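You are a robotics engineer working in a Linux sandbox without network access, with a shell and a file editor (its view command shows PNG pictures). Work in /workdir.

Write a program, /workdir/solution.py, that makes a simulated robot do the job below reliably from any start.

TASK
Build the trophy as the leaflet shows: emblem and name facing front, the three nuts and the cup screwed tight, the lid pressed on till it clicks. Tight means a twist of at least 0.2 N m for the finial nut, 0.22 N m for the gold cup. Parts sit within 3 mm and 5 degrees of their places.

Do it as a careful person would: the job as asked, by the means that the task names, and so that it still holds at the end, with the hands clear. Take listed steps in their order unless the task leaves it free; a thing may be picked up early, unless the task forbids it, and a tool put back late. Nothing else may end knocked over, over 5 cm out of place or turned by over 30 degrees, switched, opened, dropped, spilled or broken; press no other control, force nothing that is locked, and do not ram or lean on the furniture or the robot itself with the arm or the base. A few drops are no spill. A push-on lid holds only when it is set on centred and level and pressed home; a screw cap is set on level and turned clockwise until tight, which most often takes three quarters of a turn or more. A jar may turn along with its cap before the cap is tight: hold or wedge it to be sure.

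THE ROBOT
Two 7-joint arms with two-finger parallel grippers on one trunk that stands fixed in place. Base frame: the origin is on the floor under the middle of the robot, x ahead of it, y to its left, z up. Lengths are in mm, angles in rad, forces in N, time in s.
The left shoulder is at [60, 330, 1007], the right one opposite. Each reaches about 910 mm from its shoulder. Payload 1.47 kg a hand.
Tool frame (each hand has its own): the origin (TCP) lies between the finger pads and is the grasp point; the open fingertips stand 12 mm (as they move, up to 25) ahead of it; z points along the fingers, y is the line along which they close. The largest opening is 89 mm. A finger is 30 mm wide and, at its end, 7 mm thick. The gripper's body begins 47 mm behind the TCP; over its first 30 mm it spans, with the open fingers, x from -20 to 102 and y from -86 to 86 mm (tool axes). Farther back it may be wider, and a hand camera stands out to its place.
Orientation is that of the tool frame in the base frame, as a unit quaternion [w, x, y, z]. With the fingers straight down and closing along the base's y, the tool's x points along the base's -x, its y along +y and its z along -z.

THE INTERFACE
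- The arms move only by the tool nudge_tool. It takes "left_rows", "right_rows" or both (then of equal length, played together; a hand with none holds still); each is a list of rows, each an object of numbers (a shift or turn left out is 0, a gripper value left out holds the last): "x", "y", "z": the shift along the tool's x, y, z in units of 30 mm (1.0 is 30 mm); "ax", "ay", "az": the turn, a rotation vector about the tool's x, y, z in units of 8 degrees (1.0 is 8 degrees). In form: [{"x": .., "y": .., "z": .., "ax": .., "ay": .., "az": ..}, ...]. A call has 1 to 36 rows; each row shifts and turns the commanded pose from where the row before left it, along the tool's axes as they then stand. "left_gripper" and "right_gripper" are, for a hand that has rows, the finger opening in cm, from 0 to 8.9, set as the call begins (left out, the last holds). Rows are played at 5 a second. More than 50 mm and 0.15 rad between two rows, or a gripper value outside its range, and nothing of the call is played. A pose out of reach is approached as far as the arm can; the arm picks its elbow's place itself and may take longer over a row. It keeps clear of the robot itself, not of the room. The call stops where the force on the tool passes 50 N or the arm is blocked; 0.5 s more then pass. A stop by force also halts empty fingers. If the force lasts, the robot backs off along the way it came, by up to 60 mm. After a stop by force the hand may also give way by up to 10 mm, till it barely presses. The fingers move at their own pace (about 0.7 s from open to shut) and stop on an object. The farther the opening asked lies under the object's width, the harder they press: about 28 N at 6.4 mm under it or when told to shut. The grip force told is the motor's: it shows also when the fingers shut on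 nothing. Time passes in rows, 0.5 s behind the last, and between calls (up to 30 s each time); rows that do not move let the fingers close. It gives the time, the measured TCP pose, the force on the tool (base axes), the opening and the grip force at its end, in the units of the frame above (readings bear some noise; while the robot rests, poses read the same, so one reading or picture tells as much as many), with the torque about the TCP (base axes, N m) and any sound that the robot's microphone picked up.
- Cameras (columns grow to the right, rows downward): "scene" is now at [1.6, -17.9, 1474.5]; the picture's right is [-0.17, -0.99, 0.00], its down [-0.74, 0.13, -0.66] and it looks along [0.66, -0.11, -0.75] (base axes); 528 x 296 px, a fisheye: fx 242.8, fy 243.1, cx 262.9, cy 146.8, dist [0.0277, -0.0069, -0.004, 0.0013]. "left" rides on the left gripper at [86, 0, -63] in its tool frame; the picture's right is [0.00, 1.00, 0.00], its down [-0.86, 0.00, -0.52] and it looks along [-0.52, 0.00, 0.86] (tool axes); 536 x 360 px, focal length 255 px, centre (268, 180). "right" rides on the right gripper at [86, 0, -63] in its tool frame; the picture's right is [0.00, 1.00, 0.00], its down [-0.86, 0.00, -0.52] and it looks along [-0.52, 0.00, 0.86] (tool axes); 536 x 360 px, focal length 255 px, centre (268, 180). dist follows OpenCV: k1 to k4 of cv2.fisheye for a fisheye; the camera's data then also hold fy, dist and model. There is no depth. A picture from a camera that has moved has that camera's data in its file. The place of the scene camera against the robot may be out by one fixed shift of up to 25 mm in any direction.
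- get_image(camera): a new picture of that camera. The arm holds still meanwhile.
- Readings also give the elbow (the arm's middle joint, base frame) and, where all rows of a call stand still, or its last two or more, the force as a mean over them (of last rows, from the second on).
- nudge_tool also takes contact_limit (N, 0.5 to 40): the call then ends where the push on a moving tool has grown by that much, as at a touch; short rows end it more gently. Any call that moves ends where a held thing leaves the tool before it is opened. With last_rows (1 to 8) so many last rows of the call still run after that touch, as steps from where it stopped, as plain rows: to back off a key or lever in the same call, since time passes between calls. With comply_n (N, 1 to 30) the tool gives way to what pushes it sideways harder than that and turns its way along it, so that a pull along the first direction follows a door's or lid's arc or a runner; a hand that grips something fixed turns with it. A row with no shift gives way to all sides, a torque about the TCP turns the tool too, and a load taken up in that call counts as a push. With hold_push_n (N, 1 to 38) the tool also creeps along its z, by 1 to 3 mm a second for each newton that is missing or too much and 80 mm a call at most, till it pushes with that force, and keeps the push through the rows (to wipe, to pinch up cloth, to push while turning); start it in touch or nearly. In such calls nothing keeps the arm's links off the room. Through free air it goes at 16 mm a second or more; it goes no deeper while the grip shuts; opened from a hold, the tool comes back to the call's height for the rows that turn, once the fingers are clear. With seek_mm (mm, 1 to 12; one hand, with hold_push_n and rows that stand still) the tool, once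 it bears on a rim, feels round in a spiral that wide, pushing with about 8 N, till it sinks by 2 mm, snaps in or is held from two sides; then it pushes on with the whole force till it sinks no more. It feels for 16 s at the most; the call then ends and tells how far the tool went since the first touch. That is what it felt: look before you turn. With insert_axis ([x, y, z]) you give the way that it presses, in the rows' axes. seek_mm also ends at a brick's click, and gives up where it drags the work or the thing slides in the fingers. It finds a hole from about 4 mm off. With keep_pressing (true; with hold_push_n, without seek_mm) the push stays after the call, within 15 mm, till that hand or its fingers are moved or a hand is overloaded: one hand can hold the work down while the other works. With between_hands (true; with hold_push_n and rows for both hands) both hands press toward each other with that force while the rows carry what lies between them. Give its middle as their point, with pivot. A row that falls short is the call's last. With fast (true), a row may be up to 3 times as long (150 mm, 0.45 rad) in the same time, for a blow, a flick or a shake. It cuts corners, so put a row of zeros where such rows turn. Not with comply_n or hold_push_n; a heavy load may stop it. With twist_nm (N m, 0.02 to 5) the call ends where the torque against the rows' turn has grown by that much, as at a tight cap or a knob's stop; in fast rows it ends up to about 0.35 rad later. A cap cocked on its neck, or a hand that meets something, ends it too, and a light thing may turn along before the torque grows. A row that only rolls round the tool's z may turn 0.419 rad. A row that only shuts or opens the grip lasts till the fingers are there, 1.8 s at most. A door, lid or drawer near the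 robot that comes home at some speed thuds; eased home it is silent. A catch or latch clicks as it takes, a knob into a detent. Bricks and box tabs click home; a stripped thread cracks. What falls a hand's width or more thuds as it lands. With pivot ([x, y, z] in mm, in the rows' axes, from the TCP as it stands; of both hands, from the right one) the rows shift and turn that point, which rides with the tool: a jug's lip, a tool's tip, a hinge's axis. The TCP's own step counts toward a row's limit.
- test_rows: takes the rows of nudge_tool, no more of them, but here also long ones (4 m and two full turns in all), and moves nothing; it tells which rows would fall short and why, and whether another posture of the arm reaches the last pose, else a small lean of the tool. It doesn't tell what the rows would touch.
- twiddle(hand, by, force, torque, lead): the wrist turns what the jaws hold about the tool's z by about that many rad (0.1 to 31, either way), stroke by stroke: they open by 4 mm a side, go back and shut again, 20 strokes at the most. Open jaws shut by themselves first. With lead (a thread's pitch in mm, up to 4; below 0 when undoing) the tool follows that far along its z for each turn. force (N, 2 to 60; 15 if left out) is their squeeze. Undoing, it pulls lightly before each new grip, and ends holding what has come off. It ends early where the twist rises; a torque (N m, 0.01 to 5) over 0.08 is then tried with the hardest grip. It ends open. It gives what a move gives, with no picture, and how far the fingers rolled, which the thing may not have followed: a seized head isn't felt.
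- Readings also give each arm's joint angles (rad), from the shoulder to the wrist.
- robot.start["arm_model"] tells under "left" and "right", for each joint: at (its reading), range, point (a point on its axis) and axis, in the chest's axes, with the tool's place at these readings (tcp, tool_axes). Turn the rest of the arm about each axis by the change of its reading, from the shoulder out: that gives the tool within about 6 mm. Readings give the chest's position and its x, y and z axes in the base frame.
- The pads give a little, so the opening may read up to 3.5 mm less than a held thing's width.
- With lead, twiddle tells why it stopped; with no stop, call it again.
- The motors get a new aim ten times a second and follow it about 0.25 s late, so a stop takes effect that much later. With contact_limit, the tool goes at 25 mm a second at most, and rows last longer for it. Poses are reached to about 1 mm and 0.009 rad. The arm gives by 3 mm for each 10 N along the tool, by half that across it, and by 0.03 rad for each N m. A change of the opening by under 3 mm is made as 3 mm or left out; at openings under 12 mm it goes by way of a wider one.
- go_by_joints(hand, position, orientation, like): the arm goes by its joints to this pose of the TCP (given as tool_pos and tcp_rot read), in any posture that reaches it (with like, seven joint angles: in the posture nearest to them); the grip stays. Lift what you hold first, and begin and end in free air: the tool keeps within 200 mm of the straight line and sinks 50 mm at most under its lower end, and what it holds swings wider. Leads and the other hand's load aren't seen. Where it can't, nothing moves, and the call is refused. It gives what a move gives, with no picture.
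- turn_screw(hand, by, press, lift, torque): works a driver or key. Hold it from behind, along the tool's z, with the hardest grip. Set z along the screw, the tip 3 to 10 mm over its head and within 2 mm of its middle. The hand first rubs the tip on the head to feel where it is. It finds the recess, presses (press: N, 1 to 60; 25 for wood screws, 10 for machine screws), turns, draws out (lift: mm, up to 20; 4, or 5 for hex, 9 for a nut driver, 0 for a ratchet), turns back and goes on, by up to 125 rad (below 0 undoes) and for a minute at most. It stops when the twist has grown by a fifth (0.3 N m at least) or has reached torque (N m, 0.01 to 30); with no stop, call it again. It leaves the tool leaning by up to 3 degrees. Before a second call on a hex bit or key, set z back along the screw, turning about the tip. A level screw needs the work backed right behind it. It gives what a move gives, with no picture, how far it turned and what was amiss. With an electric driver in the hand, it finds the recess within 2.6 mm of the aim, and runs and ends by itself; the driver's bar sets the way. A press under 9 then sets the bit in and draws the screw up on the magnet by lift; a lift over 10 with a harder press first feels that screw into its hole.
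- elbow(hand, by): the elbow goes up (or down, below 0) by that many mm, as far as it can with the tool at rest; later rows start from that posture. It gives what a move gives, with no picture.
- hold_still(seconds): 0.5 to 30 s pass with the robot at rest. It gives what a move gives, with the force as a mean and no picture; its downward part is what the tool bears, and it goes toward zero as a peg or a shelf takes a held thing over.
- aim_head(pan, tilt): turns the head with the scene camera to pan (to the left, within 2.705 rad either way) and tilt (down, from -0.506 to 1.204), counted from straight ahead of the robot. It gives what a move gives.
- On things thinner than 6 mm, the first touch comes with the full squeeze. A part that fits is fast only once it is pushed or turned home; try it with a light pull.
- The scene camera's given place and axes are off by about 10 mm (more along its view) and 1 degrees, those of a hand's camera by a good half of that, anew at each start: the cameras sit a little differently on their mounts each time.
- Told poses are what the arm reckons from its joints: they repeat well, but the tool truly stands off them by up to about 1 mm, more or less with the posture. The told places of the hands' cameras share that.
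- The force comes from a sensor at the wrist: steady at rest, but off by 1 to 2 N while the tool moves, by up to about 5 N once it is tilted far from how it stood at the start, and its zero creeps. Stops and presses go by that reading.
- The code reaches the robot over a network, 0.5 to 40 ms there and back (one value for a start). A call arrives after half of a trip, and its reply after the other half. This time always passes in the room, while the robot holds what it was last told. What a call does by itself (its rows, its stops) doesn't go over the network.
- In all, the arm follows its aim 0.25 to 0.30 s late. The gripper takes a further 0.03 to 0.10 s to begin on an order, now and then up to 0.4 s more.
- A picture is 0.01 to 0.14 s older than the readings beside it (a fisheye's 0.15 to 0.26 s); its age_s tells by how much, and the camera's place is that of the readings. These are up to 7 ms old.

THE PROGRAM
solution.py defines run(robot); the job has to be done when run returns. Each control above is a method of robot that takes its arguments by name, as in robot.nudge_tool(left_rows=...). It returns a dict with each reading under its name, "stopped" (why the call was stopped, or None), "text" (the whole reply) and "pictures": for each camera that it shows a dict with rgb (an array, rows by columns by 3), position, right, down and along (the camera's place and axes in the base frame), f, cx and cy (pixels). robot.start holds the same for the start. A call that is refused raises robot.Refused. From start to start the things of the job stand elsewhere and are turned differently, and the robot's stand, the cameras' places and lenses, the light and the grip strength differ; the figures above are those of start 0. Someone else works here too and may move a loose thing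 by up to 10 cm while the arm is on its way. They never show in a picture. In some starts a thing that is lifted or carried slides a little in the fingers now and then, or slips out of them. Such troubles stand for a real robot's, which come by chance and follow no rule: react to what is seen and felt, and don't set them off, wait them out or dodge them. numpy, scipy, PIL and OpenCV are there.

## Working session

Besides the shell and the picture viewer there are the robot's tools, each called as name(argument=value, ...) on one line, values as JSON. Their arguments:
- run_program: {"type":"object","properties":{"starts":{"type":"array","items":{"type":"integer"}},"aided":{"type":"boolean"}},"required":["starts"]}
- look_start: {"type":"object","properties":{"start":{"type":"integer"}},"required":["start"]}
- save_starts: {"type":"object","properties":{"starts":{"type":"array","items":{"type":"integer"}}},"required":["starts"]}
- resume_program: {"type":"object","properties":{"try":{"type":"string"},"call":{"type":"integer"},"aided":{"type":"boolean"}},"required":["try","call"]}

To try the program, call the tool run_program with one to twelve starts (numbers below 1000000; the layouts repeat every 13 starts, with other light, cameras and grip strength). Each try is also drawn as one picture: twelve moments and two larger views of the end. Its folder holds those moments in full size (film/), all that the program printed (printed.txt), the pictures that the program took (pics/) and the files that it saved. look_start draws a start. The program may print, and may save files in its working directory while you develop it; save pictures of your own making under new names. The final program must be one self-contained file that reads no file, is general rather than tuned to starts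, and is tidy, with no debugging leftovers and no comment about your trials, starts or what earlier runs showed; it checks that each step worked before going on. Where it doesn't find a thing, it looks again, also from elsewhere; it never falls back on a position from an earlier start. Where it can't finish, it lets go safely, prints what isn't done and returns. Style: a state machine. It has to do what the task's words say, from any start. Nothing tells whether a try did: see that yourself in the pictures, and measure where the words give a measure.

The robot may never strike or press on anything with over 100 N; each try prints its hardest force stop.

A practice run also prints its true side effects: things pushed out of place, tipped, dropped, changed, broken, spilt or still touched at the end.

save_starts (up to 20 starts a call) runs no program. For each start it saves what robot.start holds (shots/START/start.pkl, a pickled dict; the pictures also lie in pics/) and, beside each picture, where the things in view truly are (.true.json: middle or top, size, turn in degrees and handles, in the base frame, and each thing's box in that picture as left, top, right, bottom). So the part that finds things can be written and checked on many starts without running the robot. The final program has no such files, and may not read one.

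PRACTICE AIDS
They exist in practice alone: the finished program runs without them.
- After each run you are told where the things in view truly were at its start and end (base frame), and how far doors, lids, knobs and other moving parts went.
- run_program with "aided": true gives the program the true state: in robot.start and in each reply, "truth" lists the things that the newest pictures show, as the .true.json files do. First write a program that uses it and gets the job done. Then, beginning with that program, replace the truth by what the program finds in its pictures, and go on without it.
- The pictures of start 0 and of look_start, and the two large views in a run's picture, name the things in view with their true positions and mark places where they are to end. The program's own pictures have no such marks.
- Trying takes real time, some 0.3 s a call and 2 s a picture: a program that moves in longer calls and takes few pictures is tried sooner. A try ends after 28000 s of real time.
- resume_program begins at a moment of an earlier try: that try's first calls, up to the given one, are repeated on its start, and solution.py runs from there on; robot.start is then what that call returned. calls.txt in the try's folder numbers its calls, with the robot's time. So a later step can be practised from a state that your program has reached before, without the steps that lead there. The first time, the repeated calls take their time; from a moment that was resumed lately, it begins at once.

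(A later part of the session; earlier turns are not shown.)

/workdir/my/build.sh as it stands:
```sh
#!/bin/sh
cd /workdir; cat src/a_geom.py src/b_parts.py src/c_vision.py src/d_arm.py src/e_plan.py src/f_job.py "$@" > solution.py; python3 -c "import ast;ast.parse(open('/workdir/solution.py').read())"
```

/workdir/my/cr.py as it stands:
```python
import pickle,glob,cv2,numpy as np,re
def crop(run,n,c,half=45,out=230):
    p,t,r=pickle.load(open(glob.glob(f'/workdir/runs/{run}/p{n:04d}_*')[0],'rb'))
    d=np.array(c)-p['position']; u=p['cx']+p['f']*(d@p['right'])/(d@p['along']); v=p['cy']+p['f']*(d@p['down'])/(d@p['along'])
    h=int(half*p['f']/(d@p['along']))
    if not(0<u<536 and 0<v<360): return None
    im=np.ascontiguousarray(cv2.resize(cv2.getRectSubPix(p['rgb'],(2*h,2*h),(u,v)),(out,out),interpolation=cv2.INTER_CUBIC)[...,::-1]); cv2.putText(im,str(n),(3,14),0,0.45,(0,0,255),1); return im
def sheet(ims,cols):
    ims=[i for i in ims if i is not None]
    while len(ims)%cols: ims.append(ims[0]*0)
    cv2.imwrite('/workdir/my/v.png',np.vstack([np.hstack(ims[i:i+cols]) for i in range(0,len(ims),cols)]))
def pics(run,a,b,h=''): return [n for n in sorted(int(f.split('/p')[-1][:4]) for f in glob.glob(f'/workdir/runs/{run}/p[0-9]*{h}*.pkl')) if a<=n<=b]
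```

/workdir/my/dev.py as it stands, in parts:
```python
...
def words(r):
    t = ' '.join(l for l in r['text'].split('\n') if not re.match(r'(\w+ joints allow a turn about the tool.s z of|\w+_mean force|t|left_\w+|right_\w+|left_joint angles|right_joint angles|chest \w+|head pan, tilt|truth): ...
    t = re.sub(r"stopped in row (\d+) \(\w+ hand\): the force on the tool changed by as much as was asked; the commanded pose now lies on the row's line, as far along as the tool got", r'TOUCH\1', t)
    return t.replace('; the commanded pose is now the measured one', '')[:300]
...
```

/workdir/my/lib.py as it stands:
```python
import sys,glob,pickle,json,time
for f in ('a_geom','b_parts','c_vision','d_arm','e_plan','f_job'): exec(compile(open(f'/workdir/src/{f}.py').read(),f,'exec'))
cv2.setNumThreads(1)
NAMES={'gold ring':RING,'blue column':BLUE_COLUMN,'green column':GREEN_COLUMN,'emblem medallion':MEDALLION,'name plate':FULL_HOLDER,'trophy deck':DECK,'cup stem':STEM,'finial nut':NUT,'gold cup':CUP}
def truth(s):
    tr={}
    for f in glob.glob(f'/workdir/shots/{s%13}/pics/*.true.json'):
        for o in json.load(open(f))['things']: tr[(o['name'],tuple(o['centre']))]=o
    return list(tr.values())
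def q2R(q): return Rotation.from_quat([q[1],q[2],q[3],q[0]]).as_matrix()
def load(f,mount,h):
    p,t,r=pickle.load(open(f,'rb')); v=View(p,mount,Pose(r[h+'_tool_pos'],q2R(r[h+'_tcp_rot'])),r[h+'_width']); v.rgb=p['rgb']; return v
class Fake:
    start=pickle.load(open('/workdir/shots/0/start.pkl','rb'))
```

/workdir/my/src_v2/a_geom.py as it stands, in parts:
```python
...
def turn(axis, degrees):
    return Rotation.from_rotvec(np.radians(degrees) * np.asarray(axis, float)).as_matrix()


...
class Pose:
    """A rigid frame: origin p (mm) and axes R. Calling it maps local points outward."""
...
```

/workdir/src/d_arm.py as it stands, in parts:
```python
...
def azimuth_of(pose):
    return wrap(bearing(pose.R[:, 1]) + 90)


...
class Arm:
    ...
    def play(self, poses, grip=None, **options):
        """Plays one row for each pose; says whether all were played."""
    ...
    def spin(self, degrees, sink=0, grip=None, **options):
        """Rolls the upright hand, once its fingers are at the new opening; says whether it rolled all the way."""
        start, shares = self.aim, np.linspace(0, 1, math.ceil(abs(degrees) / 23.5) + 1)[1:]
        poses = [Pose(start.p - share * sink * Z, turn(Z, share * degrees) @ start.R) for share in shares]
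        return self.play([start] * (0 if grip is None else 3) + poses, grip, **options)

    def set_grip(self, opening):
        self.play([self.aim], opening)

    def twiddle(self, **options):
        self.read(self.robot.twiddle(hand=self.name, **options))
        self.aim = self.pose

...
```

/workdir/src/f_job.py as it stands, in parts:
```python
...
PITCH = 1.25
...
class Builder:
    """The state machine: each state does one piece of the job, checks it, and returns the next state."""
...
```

```bash
cd /workdir; for r in runs/023* runs/024*; do echo "#### $r"; grep -n -B3 "left the fingers" $r/log.txt | cut -c1-210 | grep -v "^--" | grep -v picture | head -24; done
```

```text
#### runs/023_start14
552-380 nu l rows=1 > [689.4, -54.1, 924.6] F [0.0, 0.2, -1.0] Mz -0.02 w 36.0 t 607.5 
553-== set_down [8] 
554-381 nu l rows=11 > [692.5, 107.4, 895.1] F [0.0, 0.0, 0.1] Mz -0.02 w 26.9 t 609.7 heard: thud stopped in row 8 (left hand): the held thing left the tool
555:!! TROUBLE the ring left the fingers
#### runs/023_start17
#### runs/023_start18
295-204 nu l rows=3 > [655.3, 120.6, 807.6] F [0.4, 0.2, -0.1] Mz -0.01 w 35.6 t 327.1 
296-== offer [3] 
297-205 nu l rows=15 > [628.7, -0.5, 927.7] F [-0.1, -0.7, 0.3] Mz 0.02 w 25.9 t 330.0 heard: thud stopped in row 11 (left hand): the held thing left the tool
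298:!! TROUBLE the ring left the fingers
348-243 nu l rows=1 > [605.1, -104.7, 920.1] F [0.2, 0.0, 0.1] Mz 0.0 w 35.9 t 395.2 
349-== set_down [3] 
350-244 nu l rows=14 > [655.7, 120.4, 902.9] F [0.1, -0.1, 0.2] Mz 0.0 w 26.5 t 398.3 heard: thud stopped in row 11 (left hand): the held thing left the tool
351:!! TROUBLE the ring left the fingers
#### runs/023_start20
#### runs/023_start23
#### runs/023_start25
#### runs/024_start26
#### runs/024_start28
#### runs/024_start29
59-47 nu r rows=3 > [598.1, -144.4, 807.4] F [-0.3, 0.0, -0.3] Mz 0.0 w 26.0 t 111.8 
60-== set_down [0] 
61-48 nu r rows=14 > [597.4, -144.6, 850.2] F [-0.2, 0.2, -0.6] Mz 0.0 w 17.2 t 112.9 stopped in row 3 (right hand): the held thing left the tool
62:!! TROUBLE the nut left the fingers
190-153 nu l rows=3 > [630.9, 409.8, 826.6] F [-0.6, -0.4, -0.1] Mz -0.01 w 3.9 t 299.5 
191-== offer [0] 
192-154 nu l rows=22 > [620.9, 342.6, 880.2] F [-0.6, -0.2, 0.1] Mz -0.01 w 0.0 t 301.3 stopped in row 6 (left hand): the held thing left the tool
193:!! TROUBLE the name plate left the fingers
#### runs/024_start30
282-202 nu l rows=3 > [742.2, 106.7, 849.9] F [0.3, -0.4, -0.4] Mz 0.0 w 26.9 t 359.5 
283-== offer [6] 
284-203 nu l rows=12 > [711.2, 59.0, 910.7] F [-0.1, 0.4, 0.0] Mz -0.01 w 17.6 t 361.1 stopped in row 6 (left hand): the held thing left the tool
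285:!! TROUBLE the blue column left the fingers
#### runs/024_start32
#### runs/024_start36
77-60 nu r rows=3 > [585.5, -165.4, 808.0] F [0.1, -0.3, -1.0] Mz 0.01 w 26.0 t 127.5 
78-== set_down [0] 
79-61 nu r rows=16 > [597.4, -347.0, 853.2] F [0.1, -0.3, -0.3] Mz 0.0 w 17.1 t 130.1 stopped in row 10 (right hand): the held thing left the tool
80:!! TROUBLE the nut left the fingers
645-479 nu r rows=3 > [626.5, -400.6, 807.1] F [0.4, -0.2, -0.4] Mz -0.01 w 25.7 t 798.3 
646-== offer [12] 
647-480 nu r rows=26 > [634.7, -360.9, 886.4] F [0.8, -0.6, -0.1] Mz -0.01 w 17.7 t 800.5 heard: thud stopped in row 7 (right hand): the held thing left the tool
648:!! TROUBLE the nut left the fingers
1545-1221 nu r rows=3 > [568.5, -262.9, 808.4] F [1.6, -1.1, 0.4] Mz 0.0 w 27.3 t 2225.5 
1546-== offer [13] 
1547-1222 nu r rows=36 > [569.0, -262.8, 814.4] F [1.7, -1.5, 0.8] Mz 0.01 w 17.7 t 2226.5 stopped in row 1 (right hand): the held thing left the tool
1548:!! TROUBLE the nut left the fingers
1590-1256 nu r rows=9 conta=5 > [609.8, -254.0, 768.2] F [1.6, -1.4, 0.7] Mz 0.02 w 43.1 t 2285.2 
1591-1257 nu r rows=1 gripp=1.77 > [609.8, -254.0, 768.0] F [1.5, -1.3, 0.6] Mz 0.02 w 27.9 t 2286.3 
1592-1258 nu r rows=3 > [610.0, -254.3, 808.3] F [1.5, -1.4, 0.5] Mz 0.01 w 17.1 t 2287.5 stopped in row 3 (right hand): the held thing left the tool
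1593:!! TROUBLE the nut left the fingers
1829-1456 nu r rows=3 > [568.0, -245.7, 808.2] F [1.6, -1.6, -0.5] Mz 0.0 w 27.3 t 2624.1 
1830-== offer [13] 
1831-1457 nu r rows=21 > [568.5, -244.9, 912.4] F [1.7, -1.7, 0.1] Mz 0.0 w 17.7 t 2626.0 heard: thud stopped in row 6 (right hand): the held thing left the tool
1832:!! TROUBLE the nut left the fingers
```

View /workdir/start0/pics/000_scene.png

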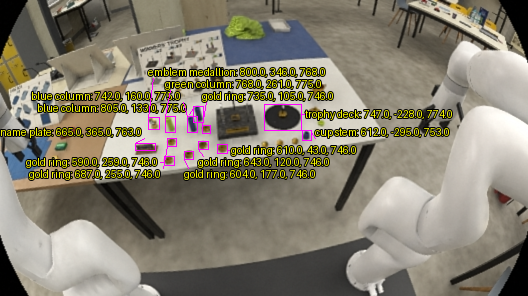

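```bash
cd /workdir/my; cat > q.py <<'E'
from cr import *
ims=[]
for n in pics('024_start29',49,75)[:14]: ims.append(crop('024_start29',n,(602,-166,752),35,200))
ims=[i for i in ims if i is not None][:6]
a=[crop('024_start29',n,(627,407,765),70,200) for n in pics('024_start29',155,185)]
ims+=[i for i in a if i is not None][:6]
a=[crop('024_start30',n,(750,54,752),70,200) for n in pics('024_start30',204,235)]
ims+=[i for i in a if i is not None][:6]
sheet(ims,6)
E
python3 q.py; sed -n 1,40p t8.py; ls ../runs/024_start29/s0* | head -20
```

```text
from lib import *
import os
def stock(s):
    f=f'/workdir/my/stock{s}.pkl'
    if not os.path.exists(f):
        VV=[]
        for h in ('left','right'):
            m=Mount(); V=[load(f'/workdir/runs/010_start{s}/{h[0]}{i:02d}.pkl',m,h) for i in range(6)]; calibrate(V,740); VV+=V
        pickle.dump([(t.shape.name,t.pose.p,t.pose.R) for t in survey(VV,KIT,740)],open(f,'wb'))
    return [Thing({k.name:k for k in KIT}[k],Pose(p,R)) for k,p,R in pickle.load(open(f,'rb'))]
def one(s):
    out=[]; b=Bench(); F=stock(s); b.take_stock(F); arms=Arm(Fake,'left'),Arm(Fake,'right'); t0=time.time()
    out.append('%d found %d missing %s'%(s,len(F),[k.name for k in b.missing()]))
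    for a in arms: a.aim=a.pose=a.rest
    def go(a,g,o):
        r,f=b.route(a,g,o); top=max(p.p[2] for p in r+f); a.aim=a.pose=g; a.opening=o; return top
    def do(p):
        a=p.arm; go(a,p.tool.shifted(PICK_HOVER*Z),p.grip.opening); gap=clearance(p.tool,p.grip.opening,b.obstacles(p.thing)); own=clearance(p.tool,p.grip.opening,p.thing.skin)
        b.loose.remove(p.thing); a.load=Thing(p.thing.part.shape,p.hold); a.aim=p.tool.shifted(40*Z); a.opening=p.grip.width
        if p.thing.shape is FULL_HOLDER: b.loose.append(Thing(HOLDER,p.thing.pose))
        g=p.place@p.hold.inverse; h=p.step.entry+SEAT_HOVER if p.step else PICK_HOVER
        top=go(a,g.shifted(h*Z),p.grip.width); a.load=None; a.opening=p.grip.width+p.grip.play
        g2=clearance(g.shifted(p.step.drop*Z) if p.step else g,a.opening,b.obstacles())
        if p.step: b.fitted.append(p.step)
        else: b.loose.append(Thing(p.thing.shape,p.place))
        if VERB or not p.step: out.append('  %-18s %s %s az %4.0f tilt %3d gap %2.0f own %2.0f -> %s az %4.0f gap %2.0f slack %2.0f top %.0f'%(p.step.name if p.step else '*'+p.thing.shape.name,a.name[0],p.thing.pose.p[:2].round(),p.azimuth,p.tilt,gap,own,p.place.p[:2].round(),azimuth_of(g),g2,a.slack(g.shifted(h*Z)),top))
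    try:
        while True:
            p=plan_shift(b,arms,b.in_the_way())
            if not p: break
            do(p)
        if b.in_the_way(): out.append('  STILL IN WAY')
        b.base.pose=upright(WORK+740*Z)
        for step in STEPS:
            for k in range(4):
                sp=b.spares(step.shape); p=plan_step(b,arms,step) or plan_shift(b,arms,sp)
                if not p: raise Trouble('no plan '+step.name)
                do(p)
                if p.step: break
            else: raise Trouble('loop '+step.name)
../runs/024_start29/s0002_take_stock.pkl
../runs/024_start29/s0027_choose.pkl
../runs/024_start29/s0027_inspect.pkl
../runs/024_start29/s0040_choose.pkl
../runs/024_start29/s0048_recover.pkl
../runs/024_start29/s0049_take_stock.pkl
../runs/024_start29/s0099_choose.pkl
../runs/024_start29/s0099_inspect.pkl
../runs/024_start29/s0111_choose.pkl
../runs/024_start29/s0128_choose.pkl
../runs/024_start29/s0144_choose.pkl
../runs/024_start29/s0153_offer.pkl
../runs/024_start29/s0154_recover.pkl
../runs/024_start29/s0155_take_stock.pkl
../runs/024_start29/s0180_choose.pkl
../runs/024_start29/s0180_inspect.pkl
../runs/024_start29/s0187_recover.pkl
../runs/024_start29/s0188_take_stock.pkl
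../runs/024_start29/s0214_choose.pkl
../runs/024_start29/s0214_inspect.pkl
```

View /workdir/my/v.png

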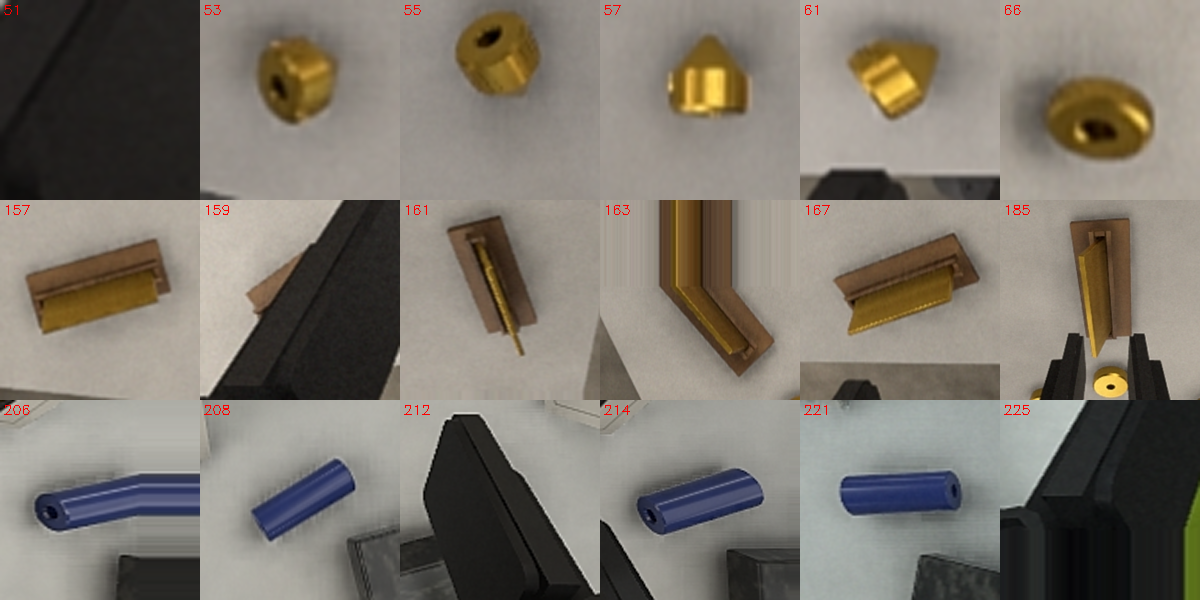

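```bash
cd /workdir; for r in runs/024_start{26,28,32,36} runs/023_start{17,20}; do echo "#### $r"; grep -A7 "^== inspect" $r/log.txt | grep "shows" | awk '{printf "%s ", $2; for(i=3;i<7;i++) if ($i ~ /\//) printf "%s; ", $i}' | cut -c1-700; echo; done; grep -B8 "not to be seen at its seat" runs/024_start28/log.txt | cut -c1-220 | head -30
```

```text
#### runs/024_start26
ring 1.00/90; name 0.52/97; medallion 0.67/67; ring 0.63/59; ring 0.84/57; ring 0.82/55; green 0.41/68; blue 0.65/80; blue 0.81/84; ring 0.91/88; ring 0.95/84; ring 0.92/79; deck 0.83/229; nut 1.00/62; nut 0.89/57; nut 0.66/59; stem 0.69/75; collar 0.95/82; cup 0.50/214; lid 0.96/139; 

#### runs/024_start28
ring 0.99/93; name 0.52/98; medallion 0.78/68; ring 0.61/62; ring 0.85/59; ring 0.79/56; green 0.39/71; green 0.59/71; blue 0.61/82; blue 0.88/86; ring 0.79/92; ring 0.94/87; ring 0.93/80; deck 0.85/225; nut 0.51/59; nut 0.52/58; nut 0.48/58; nut 0.52/58; nut 0.47/59; nut 0.47/59; nut 0.46/59; nut 0.55/58; nut 0.47/58; nut 0.49/59; nut 0.49/59; nut 0.48/58; nut 0.57/58; nut 0.45/58; nut 0.48/58; nut 0.48/58; nut 0.51/59; nut 0.86/59; nut 0.84/56; nut 0.86/56; nut 0.89/56; nut 0.91/57; nut 0.88/56; nut 0.93/56; 

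#### runs/024_start32
ring 0.68/90; name 0.51/97; medallion 0.78/67; ring 0.68/59; ring 0.81/58; ring 0.75/55; green 0.43/70; blue 0.52/81; blue 0.89/85; ring 0.74/88; ring 0.87/84; ring 0.90/79; deck 0.83/229; nut 0.55/56; nut 0.61/62; nut 0.91/56; nut 0.76/55; nut 0.78/55; nut 0.78/55; nut 0.82/55; nut 0.81/57; nut 0.64/53; nut 0.62/53; nut 0.62/53; nut 0.73/52; nut 0.65/52; nut 0.62/52; nut 0.65/52; nut 0.63/52; nut 0.68/53; nut 0.69/52; nut 0.68/53; nut 0.65/52; nut 0.73/52; nut 0.66/53; nut 0.62/53; nut 0.62/53; nut 0.64/53; nut 0.63/52; 

#### runs/024_start36
ring 0.74/99; name 0.52/102; medallion 0.79/70; ring 0.73/59; ring 0.89/61; ring 0.86/58; green 0.34/76; green 0.49/67; blue 0.72/86; blue 0.92/91; ring 0.80/97; ring 0.90/92; ring 0.69/85; deck 0.77/224; nut 0.59/61; nut 0.57/61; nut 0.54/61; nut 0.79/56; 

#### runs/023_start17
blue 0.79/107; name 0.51/96; medallion 0.85/66; ring 0.64/59; ring 0.88/57; ring 0.87/54; green 0.43/67; blue 0.60/80; blue 0.86/83; ring 0.86/87; ring 0.92/84; ring 0.92/77; 

#### runs/023_start20
nut 0.99/76; name 0.52/98; medallion 0.71/68; ring 0.54/61; ring 0.76/58; ring 0.77/56; green 0.41/70; blue 0.51/81; blue 0.86/85; 

199 nu l rows=6 conta=6 > [691.1, -54.0, 853.8] F [-0.4, 0.0, 0.0] Mz 0.02 w 26.0 t 370.3 TOUCH6
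200 nu l rows=1 gripp=3.6 > [692.1, -54.1, 853.7] F [-0.3, -0.3, -0.1] Mz 0.02 w 36.0 t 371.3
201 nu l rows=8 > [691.8, -54.6, 967.5] F [-0.5, -0.3, -0.3] Mz 0.03 w 36.0 t 373.5
== inspect [5] 
202 nu l rows=3 gripp=8.9 > [636.5, -55.2, 940.2] F [-0.3, 0.1, 0.0] Mz 0.0 w 88.8 t 374.6
203 picture left
    locate base 0.96/214 at [635.8 -55.7 810.5] yaw -0.0 lean 0.0 moved [-0.3 -0.1  0. ] [([635.0, -55.0, 797.0], -90.0, 0)]
    shows green column 0.39/71 at [694.1 -54.7 815.9] yaw -30.0 lean 0.0 moved [0.3 1.1 0. ] [([693.0, -55.0, 816.0], -64.0, 0)]
!! TROUBLE the rear green column is not to be seen at its seat
```

```bash
cd /workdir; grep -n -A22 "^== drag" runs/024_start28/log.txt | cut -c1-260 | head -60; sed -n '/^== wind/,/^== recover/p' runs/024_start28/log.txt | head -32 | cut -c1-330
```

```text
69:== drag [0] 
70-54 nu r rows=2 > [657.1, -299.8, 850.1] F [0.0, -0.4, -0.6] Mz 0.02 w 43.9 t 123.5 
71-55 nu r rows=11 gripp=8.9 > [746.4, -25.6, 939.9] F [-0.3, -0.1, 0.4] Mz -0.01 w 88.8 t 126.3 
72-56 picture right
73-    locate base 0.86/296 at [744.8 -24.7 810.5] yaw -0.3 lean 0.0 moved [-1.   0.3  0. ] 
74-57 nu r rows=20 gripp=3.2 > [670.0, -23.8, 819.7] F [-0.2, -0.2, 0.0] Mz 0.01 w 32.0 t 131.1 
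75-58 picture right
76-    shows base 0.71/354 at [745.9 -26.3 810.5] yaw -0.3 lean 0.0 moved [ 1.1 -1.6  0. ] [([743.0, -25.0, 811.0], -90.0, 0)]
77-59 nu r rows=1 > [671.2, -26.0, 814.8] F [-0.3, -0.4, 0.0] Mz 0.01 w 32.0 t 132.0 
78-60 nu r rows=5 conta=6 > [671.7, -25.8, 794.3] F [-0.3, -0.2, -0.4] Mz 0.01 w 32.0 t 133.6 
79-61 nu r rows=1 gripp=0.5 > [671.9, -25.8, 794.5] F [0.1, 0.0, 0.0] Mz 0.16 w 13.3 t 134.8 
80-62 nu r rows=20 > [602.0, -51.2, 798.4] F [0.9, -0.1, -0.5] Mz -0.03 w 13.3 t 138.6 stopped in row 15 (right hand): the held thing left the tool
81-63 nu r rows=1 > [571.1, -59.2, 800.9] F [-3.8, 1.5, 2.1] Mz -0.03 w 6.0 t 139.7 stopped in row 1 (right hand): the force on the tool passed its limit at 50 N (the readings are from after the stop)
82-64 nu r rows=1 > [563.8, -63.5, 801.8] F [0.7, -0.1, 0.9] Mz 0.02 w 6.0 t 140.4
83-65 nu r rows=1 > [566.3, -65.0, 801.8] F [-0.9, 0.3, 0.7] Mz 0.01 w 5.6 t 141.2
84-66 nu r rows=1 gripp=3.2 > [566.3, -65.2, 801.7] F [-0.6, -0.2, -0.4] Mz 0.01 w 31.6 t 142.3
85-67 nu r rows=2 > [566.0, -65.2, 827.4] F [-0.2, -0.1, -0.2] Mz 0.01 w 31.6 t 143.3
86-68 nu r rows=3 > [566.3, -65.0, 882.6] F [-0.1, -0.3, -0.1] Mz 0.0 w 31.6 t 144.6
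87-69 nu r rows=16 gripp=8.9 > [641.3, -59.5, 941.6] F [-0.6, 0.3, 0.5] Mz -0.02 w 88.8 t 148.3
88-70 picture right
89-    locate base 0.85/320 at [649.  -49.9 810.5] yaw -0.2 lean 0.0 moved [8.8 9.3 0. ] 
90-== choose [0] real 280
91:== drag [0] 
92-71 nu r rows=1 gripp=8.9 > [650.7, -51.3, 941.0] F [-0.3, -0.4, 0.2] Mz 0.01 w 88.8 t 149.2
93-72 picture right
94-    locate base 0.86/296 at [648.8 -49.8 810.5] yaw -0.1 lean 0.0 moved [-0.2  0.1  0. ] 
95-73 nu r rows=20 gripp=3.2 > [575.1, -50.0, 820.3] F [-0.6, -0.2, 0.2] Mz 0.01 w 32.0 t 154.1
96-74 picture right
97-    shows base 0.73/347 at [649.3 -51.2 810.5] yaw -0.1 lean 0.0 moved [ 0.5 -1.4  0. ] [([647.0, -50.0, 811.0], -90.0, 0)]
98-75 nu r rows=1 > [574.9, -51.4, 814.3] F [0.1, 0.0, -0.1] Mz 0.01 w 32.0 t 154.9
99-76 nu r rows=5 conta=6 > [575.6, -51.1, 794.5] F [0.0, -0.2, 0.1] Mz 0.01 w 32.0 t 156.5
100-77 nu r rows=1 gripp=0.5 > [575.6, -51.2, 794.6] F [0.1, -0.2, 0.2] Mz 0.09 w 13.3 t 157.7
101-78 nu r rows=3 > [566.7, -55.7, 795.7] F [9.1, 2.3, 0.0] Mz 0.31 w 13.3 t 158.8
102-79 nu r rows=1 > [561.4, -57.7, 796.3] F [10.8, 2.9, -0.4] Mz 0.24 w 13.3 t 159.6
103-80 nu r rows=1 > [561.5, -57.7, 796.3] F [9.2, 1.4, -0.4] Mz 0.21 w 13.3 t 160.4
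104-81 nu r rows=1 > [561.8, -57.6, 796.3] F [0.7, -0.2, 0.0] Mz 0.07 w 13.3 t 161.1
105-82 nu r rows=1 gripp=3.2 > [561.7, -57.6, 796.3] F [-0.5, -0.2, -0.3] Mz 0.01 w 32.0 t 162.1
106-83 nu r rows=2 > [561.9, -58.0, 821.0] F [-0.4, -0.5, -0.7] Mz 0.01 w 32.0 t 163.1
107-84 nu r rows=4 > [561.1, -57.9, 894.7] F [-0.3, -0.3, -0.3] Mz 0.0 w 32.0 t 164.5
108-85 nu r rows=16 gripp=8.9 > [636.2, -56.3, 941.0] F [-1.0, -0.2, 0.4] Mz -0.02 w 88.8 t 168.5
109-86 picture right
110-    locate base 0.87/297 at [635.1 -55.1 810.5] yaw 0.1 lean 0.0 moved [-0.4  1.5  0. ] [([633.0, -55.0, 811.0], -90.0, 0)]
111-== choose [0] real 311
112-87 nu r rows=12 > [439.4, -330.5, 1040.4] F [-0.4, -0.1, 0.3] Mz 0.01 w 88.8 t 171.6
113-88 nu l rows=15 gripp=8.9 > [635.1, -55.6, 941.6] F [-0.4, 0.1, 0.9] Mz 0.02 w 88.8 t 175.2
== wind [12] 
354 nu r rows=16 gripp=3.37 > [693.9, -54.8, 907.8] F [-0.5, 0.5, 0.8] Mz 0.0 w 34.1 t 633.4
355 nu r rows=16 twist=0.13 gripp=0.57 > [693.5, -54.1, 906.7] F [-0.5, 2.3, 0.8] Mz -0.01 w 26.0 t 637.4
356 nu r rows=16 gripp=3.37 > [693.1, -55.5, 904.9] F [-0.4, 0.2, 0.2] Mz 0.0 w 34.1 t 641.5
357 nu r rows=16 twist=0.13 gripp=0.57 > [693.5, -54.2, 905.5] F [-3.2, 2.1, 2.5] Mz 0.03 w 26.0 t 645.7
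358 nu r rows=16 gripp=3.37 > [693.8, -54.6, 905.1] F [-0.8, 0.2, 0.3] Mz 0.0 w 34.1 t 649.6
359 nu r rows=16 twist=0.13 gripp=0.57 > [693.7, -54.6, 904.4] F [-2.9, 2.0, 2.5] Mz -0.01 w 26.0 t 653.6
360 nu r rows=16 gripp=3.37 > [694.2, -55.2, 904.0] F [-0.5, 0.8, 0.8] Mz 0.0 w 34.1 t 657.8
361 nu r rows=16 twist=0.13 gripp=0.57 > [693.7, -54.2, 902.6] F [-0.2, 3.3, 0.7] Mz -0.01 w 25.6 t 662.2
362 nu r rows=16 gripp=3.37 > [693.3, -55.2, 901.5] F [-0.3, 0.8, 0.3] Mz 0.01 w 33.5 t 666.3
363 nu r rows=16 twist=0.13 gripp=0.57 > [693.4, -54.7, 901.0] F [-5.4, -0.7, 0.6] Mz 0.02 w 25.6 t 670.3
364 nu r rows=16 gripp=3.37 > [693.4, -54.5, 900.8] F [-0.8, 0.6, 0.4] Mz 0.0 w 33.5 t 674.8
365 nu r rows=16 twist=0.13 gripp=0.57 > [693.5, -54.3, 900.3] F [0.7, 3.0, 2.5] Mz 0.03 w 25.6 t 679.2
366 nu r rows=16 gripp=3.37 > [693.3, -55.4, 900.2] F [-0.5, 0.1, 0.7] Mz 0.0 w 33.1 t 683.2
367 nu r rows=16 twist=0.13 gripp=0.57 > [693.6, -54.9, 899.3] F [0.4, 1.4, 1.2] Mz -0.04 w 25.6 t 686.5 stopped in row 13 (right hand): the torque grew by the amount asked
== tighten [12] 
368 tw r by=2 force=25 torqu=0.32 lead=1.25 > [693.3, -54.0, 898.6] F [-0.4, 0.4, 0.5] Mz 0.0 w 38.7 t 695.5 fingers rolled: 2.007 strokes: 2
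369 tw r by=2 force=25 torqu=0.32 lead=1.25 > [692.5, -55.9, 898.5] F [-0.2, 0.2, 0.1] Mz 0.0 w 38.4 t 718.6 fingers rolled: 2.007 strokes: 2
370 tw r by=2 force=25 torqu=0.32 lead=1.25 > [692.9, -55.3, 898.0] F [-0.4, 0.8, 0.9] Mz -0.01 w 38.0 t 742.8 fingers rolled: 2.007 strokes: 2
371 nu r rows=1 gripp=3.57 > [692.9, -55.3, 898.0] F [-0.4, 0.7, 0.9] Mz 0.0 w 34.8 t 744.1
372 nu r rows=2 > [692.9, -56.2, 920.5] F [-0.5, 0.7, 0.5] Mz 0.01 w 34.8 t 745.2
!! TROUBLE the rear nut is not screwed down tight
== recover [12] 
== wind [12] 
405 nu r rows=16 gripp=3.37 > [693.6, -54.5, 902.5] F [-0.4, 0.0, 1.2] Mz 0.01 w 32.8 t 805.9
406 nu r rows=16 twist=0.13 gripp=0.57 > [693.0, -55.2, 903.2] F [-0.1, 1.0, 0.9] Mz -0.06 w 25.6 t 807.6 stopped in row 5 (right hand): the torque grew by the amount asked
== tighten [12] 
407 tw r by=2 force=25 torqu=0.32 lead=1.25 > [692.9, -55.5, 903.5] F [-0.4, -0.1, 0.5] Mz 0.0 w 38.7 t 817.0 fingers rolled: 2.007 strokes: 2
408 tw r by=2 force=25 torqu=0.32 lead=1.25 > [693.1, -55.0, 903.2] F [-0.4, 0.1, 1.0] Mz 0.0 w 39.3 t 826.6 fingers rolled: 2.007 strokes: 2
409 tw r by=2 force=25 torqu=0.32 lead=1.25 > [692.9, -55.6, 903.2] F [-0.3, 0.2, 0.7] Mz 0.0 w 39.6 t 843.1 fingers rolled: 2.007 strokes: 2
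410 nu r rows=1 gripp=3.57 > [692.9, -55.6, 903.2] F [-0.5, 0.3, 0.7] Mz 0.0 w 35.6 t 843.9
411 nu r rows=2 > [692.7, -56.2, 924.8] F [0.1, -0.2, 0.6] Mz 0.0 w 35.6 t 844.9
```

```bash
cd /workdir; ls runs/024_start28/s036*; cat > my/x1.py <<'E'
RESUME='/workdir/runs/024_start28/s0367_tighten.pkl'
def _t(self):
    arm=self.arm; grip=self.plan.grip; r=self.robot
    arm.set_grip(grip.width+8); arm.spin(60); zero=arm.moment[2]; arm.set_grip(grip.width-20); print('force', r.last['right_gripper_force'])
    s=arm.aim
    arm.play([Pose(s.p, turn(Z,-a)@s.R) for a in np.arange(3,61,3)], twist_nm=0.1); print('slow', arm.stopped, azimuth_of(arm.pose)-azimuth_of(s))
    out=[]
    for i in range(10):
        arm.spin(-1.5); out.append(round(arm.moment[2]-zero,2))
    print(out)
    arm.set_grip(grip.width+8)
    for tq in (0.3,0.26,0.23,0.21):
        t=r.last['t']; arm.twiddle(by=0.5, force=25, torque=tq, lead=PITCH); print(tq, round(r.last['t']-t,1), arm.stopped, '|', words(r.last))
Builder.tighten=_t
E
my/build.sh my/dev.py my/x1.py
```

```text
runs/024_start28/s0367_tighten.pkl
```

resume_program(try="024_start28", call=367)

```text
start 28: the program ran to its end; ended at 741 s after 19 calls; force stops 1, the hardest at 50 N; side effects: none; picture: runs/025_start28/film.png
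truly, at the start (base frame, mm): gold ring middle [607.0, 58.0, 746.0], turned -99.0 degrees; gold ring middle [632.0, 125.0, 746.0], turned -81.0 degrees; blue column middle [750.0, 144.0, 775.0], turned -92.0 degrees; gold ring middle [695.0, 102.0, 746.0], turned -113.0 degrees; gold ring middle [638.0, 198.0, 746.0], turned -92.0 degrees; blue column middle [756.0, 192.0, 775.0], turned -90.0 degrees; gold ring middle [582.0, 211.0, 746.0], turned -93.0 degrees; gold ring middle [617.0, 285.0, 746.0], turned -78.0 degrees; green column middle [758.0, 262.0, 775.0], turned -78.0 degrees; emblem medallion middle [721.0, 357.0, 768.0], turned -88.0 degrees; name plate middle [655.0, 387.0, 763.0], turned -99.0 degrees; trophy deck middle [763.0, -230.0, 774.0], turned -101.0 degrees; cup stem middle [624.0, -361.0, 753.0], turned -79.0 degrees; green collar middle [648.0, -439.0, 745.0], turned -123.0 degrees; finial nut middle [627.0, -166.0, 753.0], turned -117.0 degrees; finial nut middle [592.0, -228.0, 753.0], turned -124.0 degrees
truly, at the end (base frame, mm): gold ring middle [606.0, -105.0, 857.0], turned -9.0 degrees; gold ring middle [606.0, -106.0, 775.0], turned -120.0 degrees; blue column middle [607.0, -5.0, 816.0], turned -64.0 degrees; gold ring middle [693.0, -55.0, 775.0], turned -141.0 degrees; gold ring middle [693.0, -55.0, 857.0], turned -103.0 degrees; blue column middle [606.0, -106.0, 816.0], turned 166.0 degrees; gold ring middle [606.0, -5.0, 775.0], turned -102.0 degrees; gold ring middle [607.0, -5.0, 857.0], turned -108.0 degrees; green column middle [694.0, -56.0, 816.0], turned -65.0 degrees; emblem medallion middle [635.0, -56.0, 797.0], turned -90.0 degrees; name plate middle [562.0, -55.0, 786.0], turned -90.0 degrees; trophy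 deck middle [635.0, -55.0, 897.0], turned -91.0 degrees; finial nut middle [693.0, -55.0, 886.0], turned 18.0 degrees; finial nut middle [592.0, -228.0, 753.0], turned -124.0 degrees; finial nut middle [596.0, -278.0, 753.0], turned -70.0 degrees; gold cup middle [851.0, -417.0, 773.0], turned -63.0 degrees
force 22.1
slow stopped in row 2 (right hand): the torque grew by the amount asked; the commanded pose is now the measured one -0.5804102896708514
[np.float64(0.18), np.float64(0.16), np.float64(0.16), np.float64(0.14), np.float64(0.14), np.float64(0.1), np.float64(0.09), np.float64(0.09), np.float64(0.07), np.float64(0.09)]
0.3 12.0 the twist at the wrist rose to the torque asked for | stops so far: 1, the hardest at 50 N fingers rolled: 0.175 strokes: 2 stopped: the twist at the wrist rose to the torque asked for
0.26 6.4  | stops so far: 1, the hardest at 50 N fingers rolled: 0.506 strokes: 1
0.23 12.0 the twist at the wrist rose to the torque asked for | stops so far: 1, the hardest at 50 N fingers rolled: 0.017 strokes: 2 stopped: the twist at the wrist rose to the torque asked for
0.21 11.5 the twist at the wrist rose to the torque asked for | stops so far: 1, the hardest at 50 N fingers rolled: 0.017 strokes: 2 stopped: the twist at the wrist rose to the torque asked for
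```

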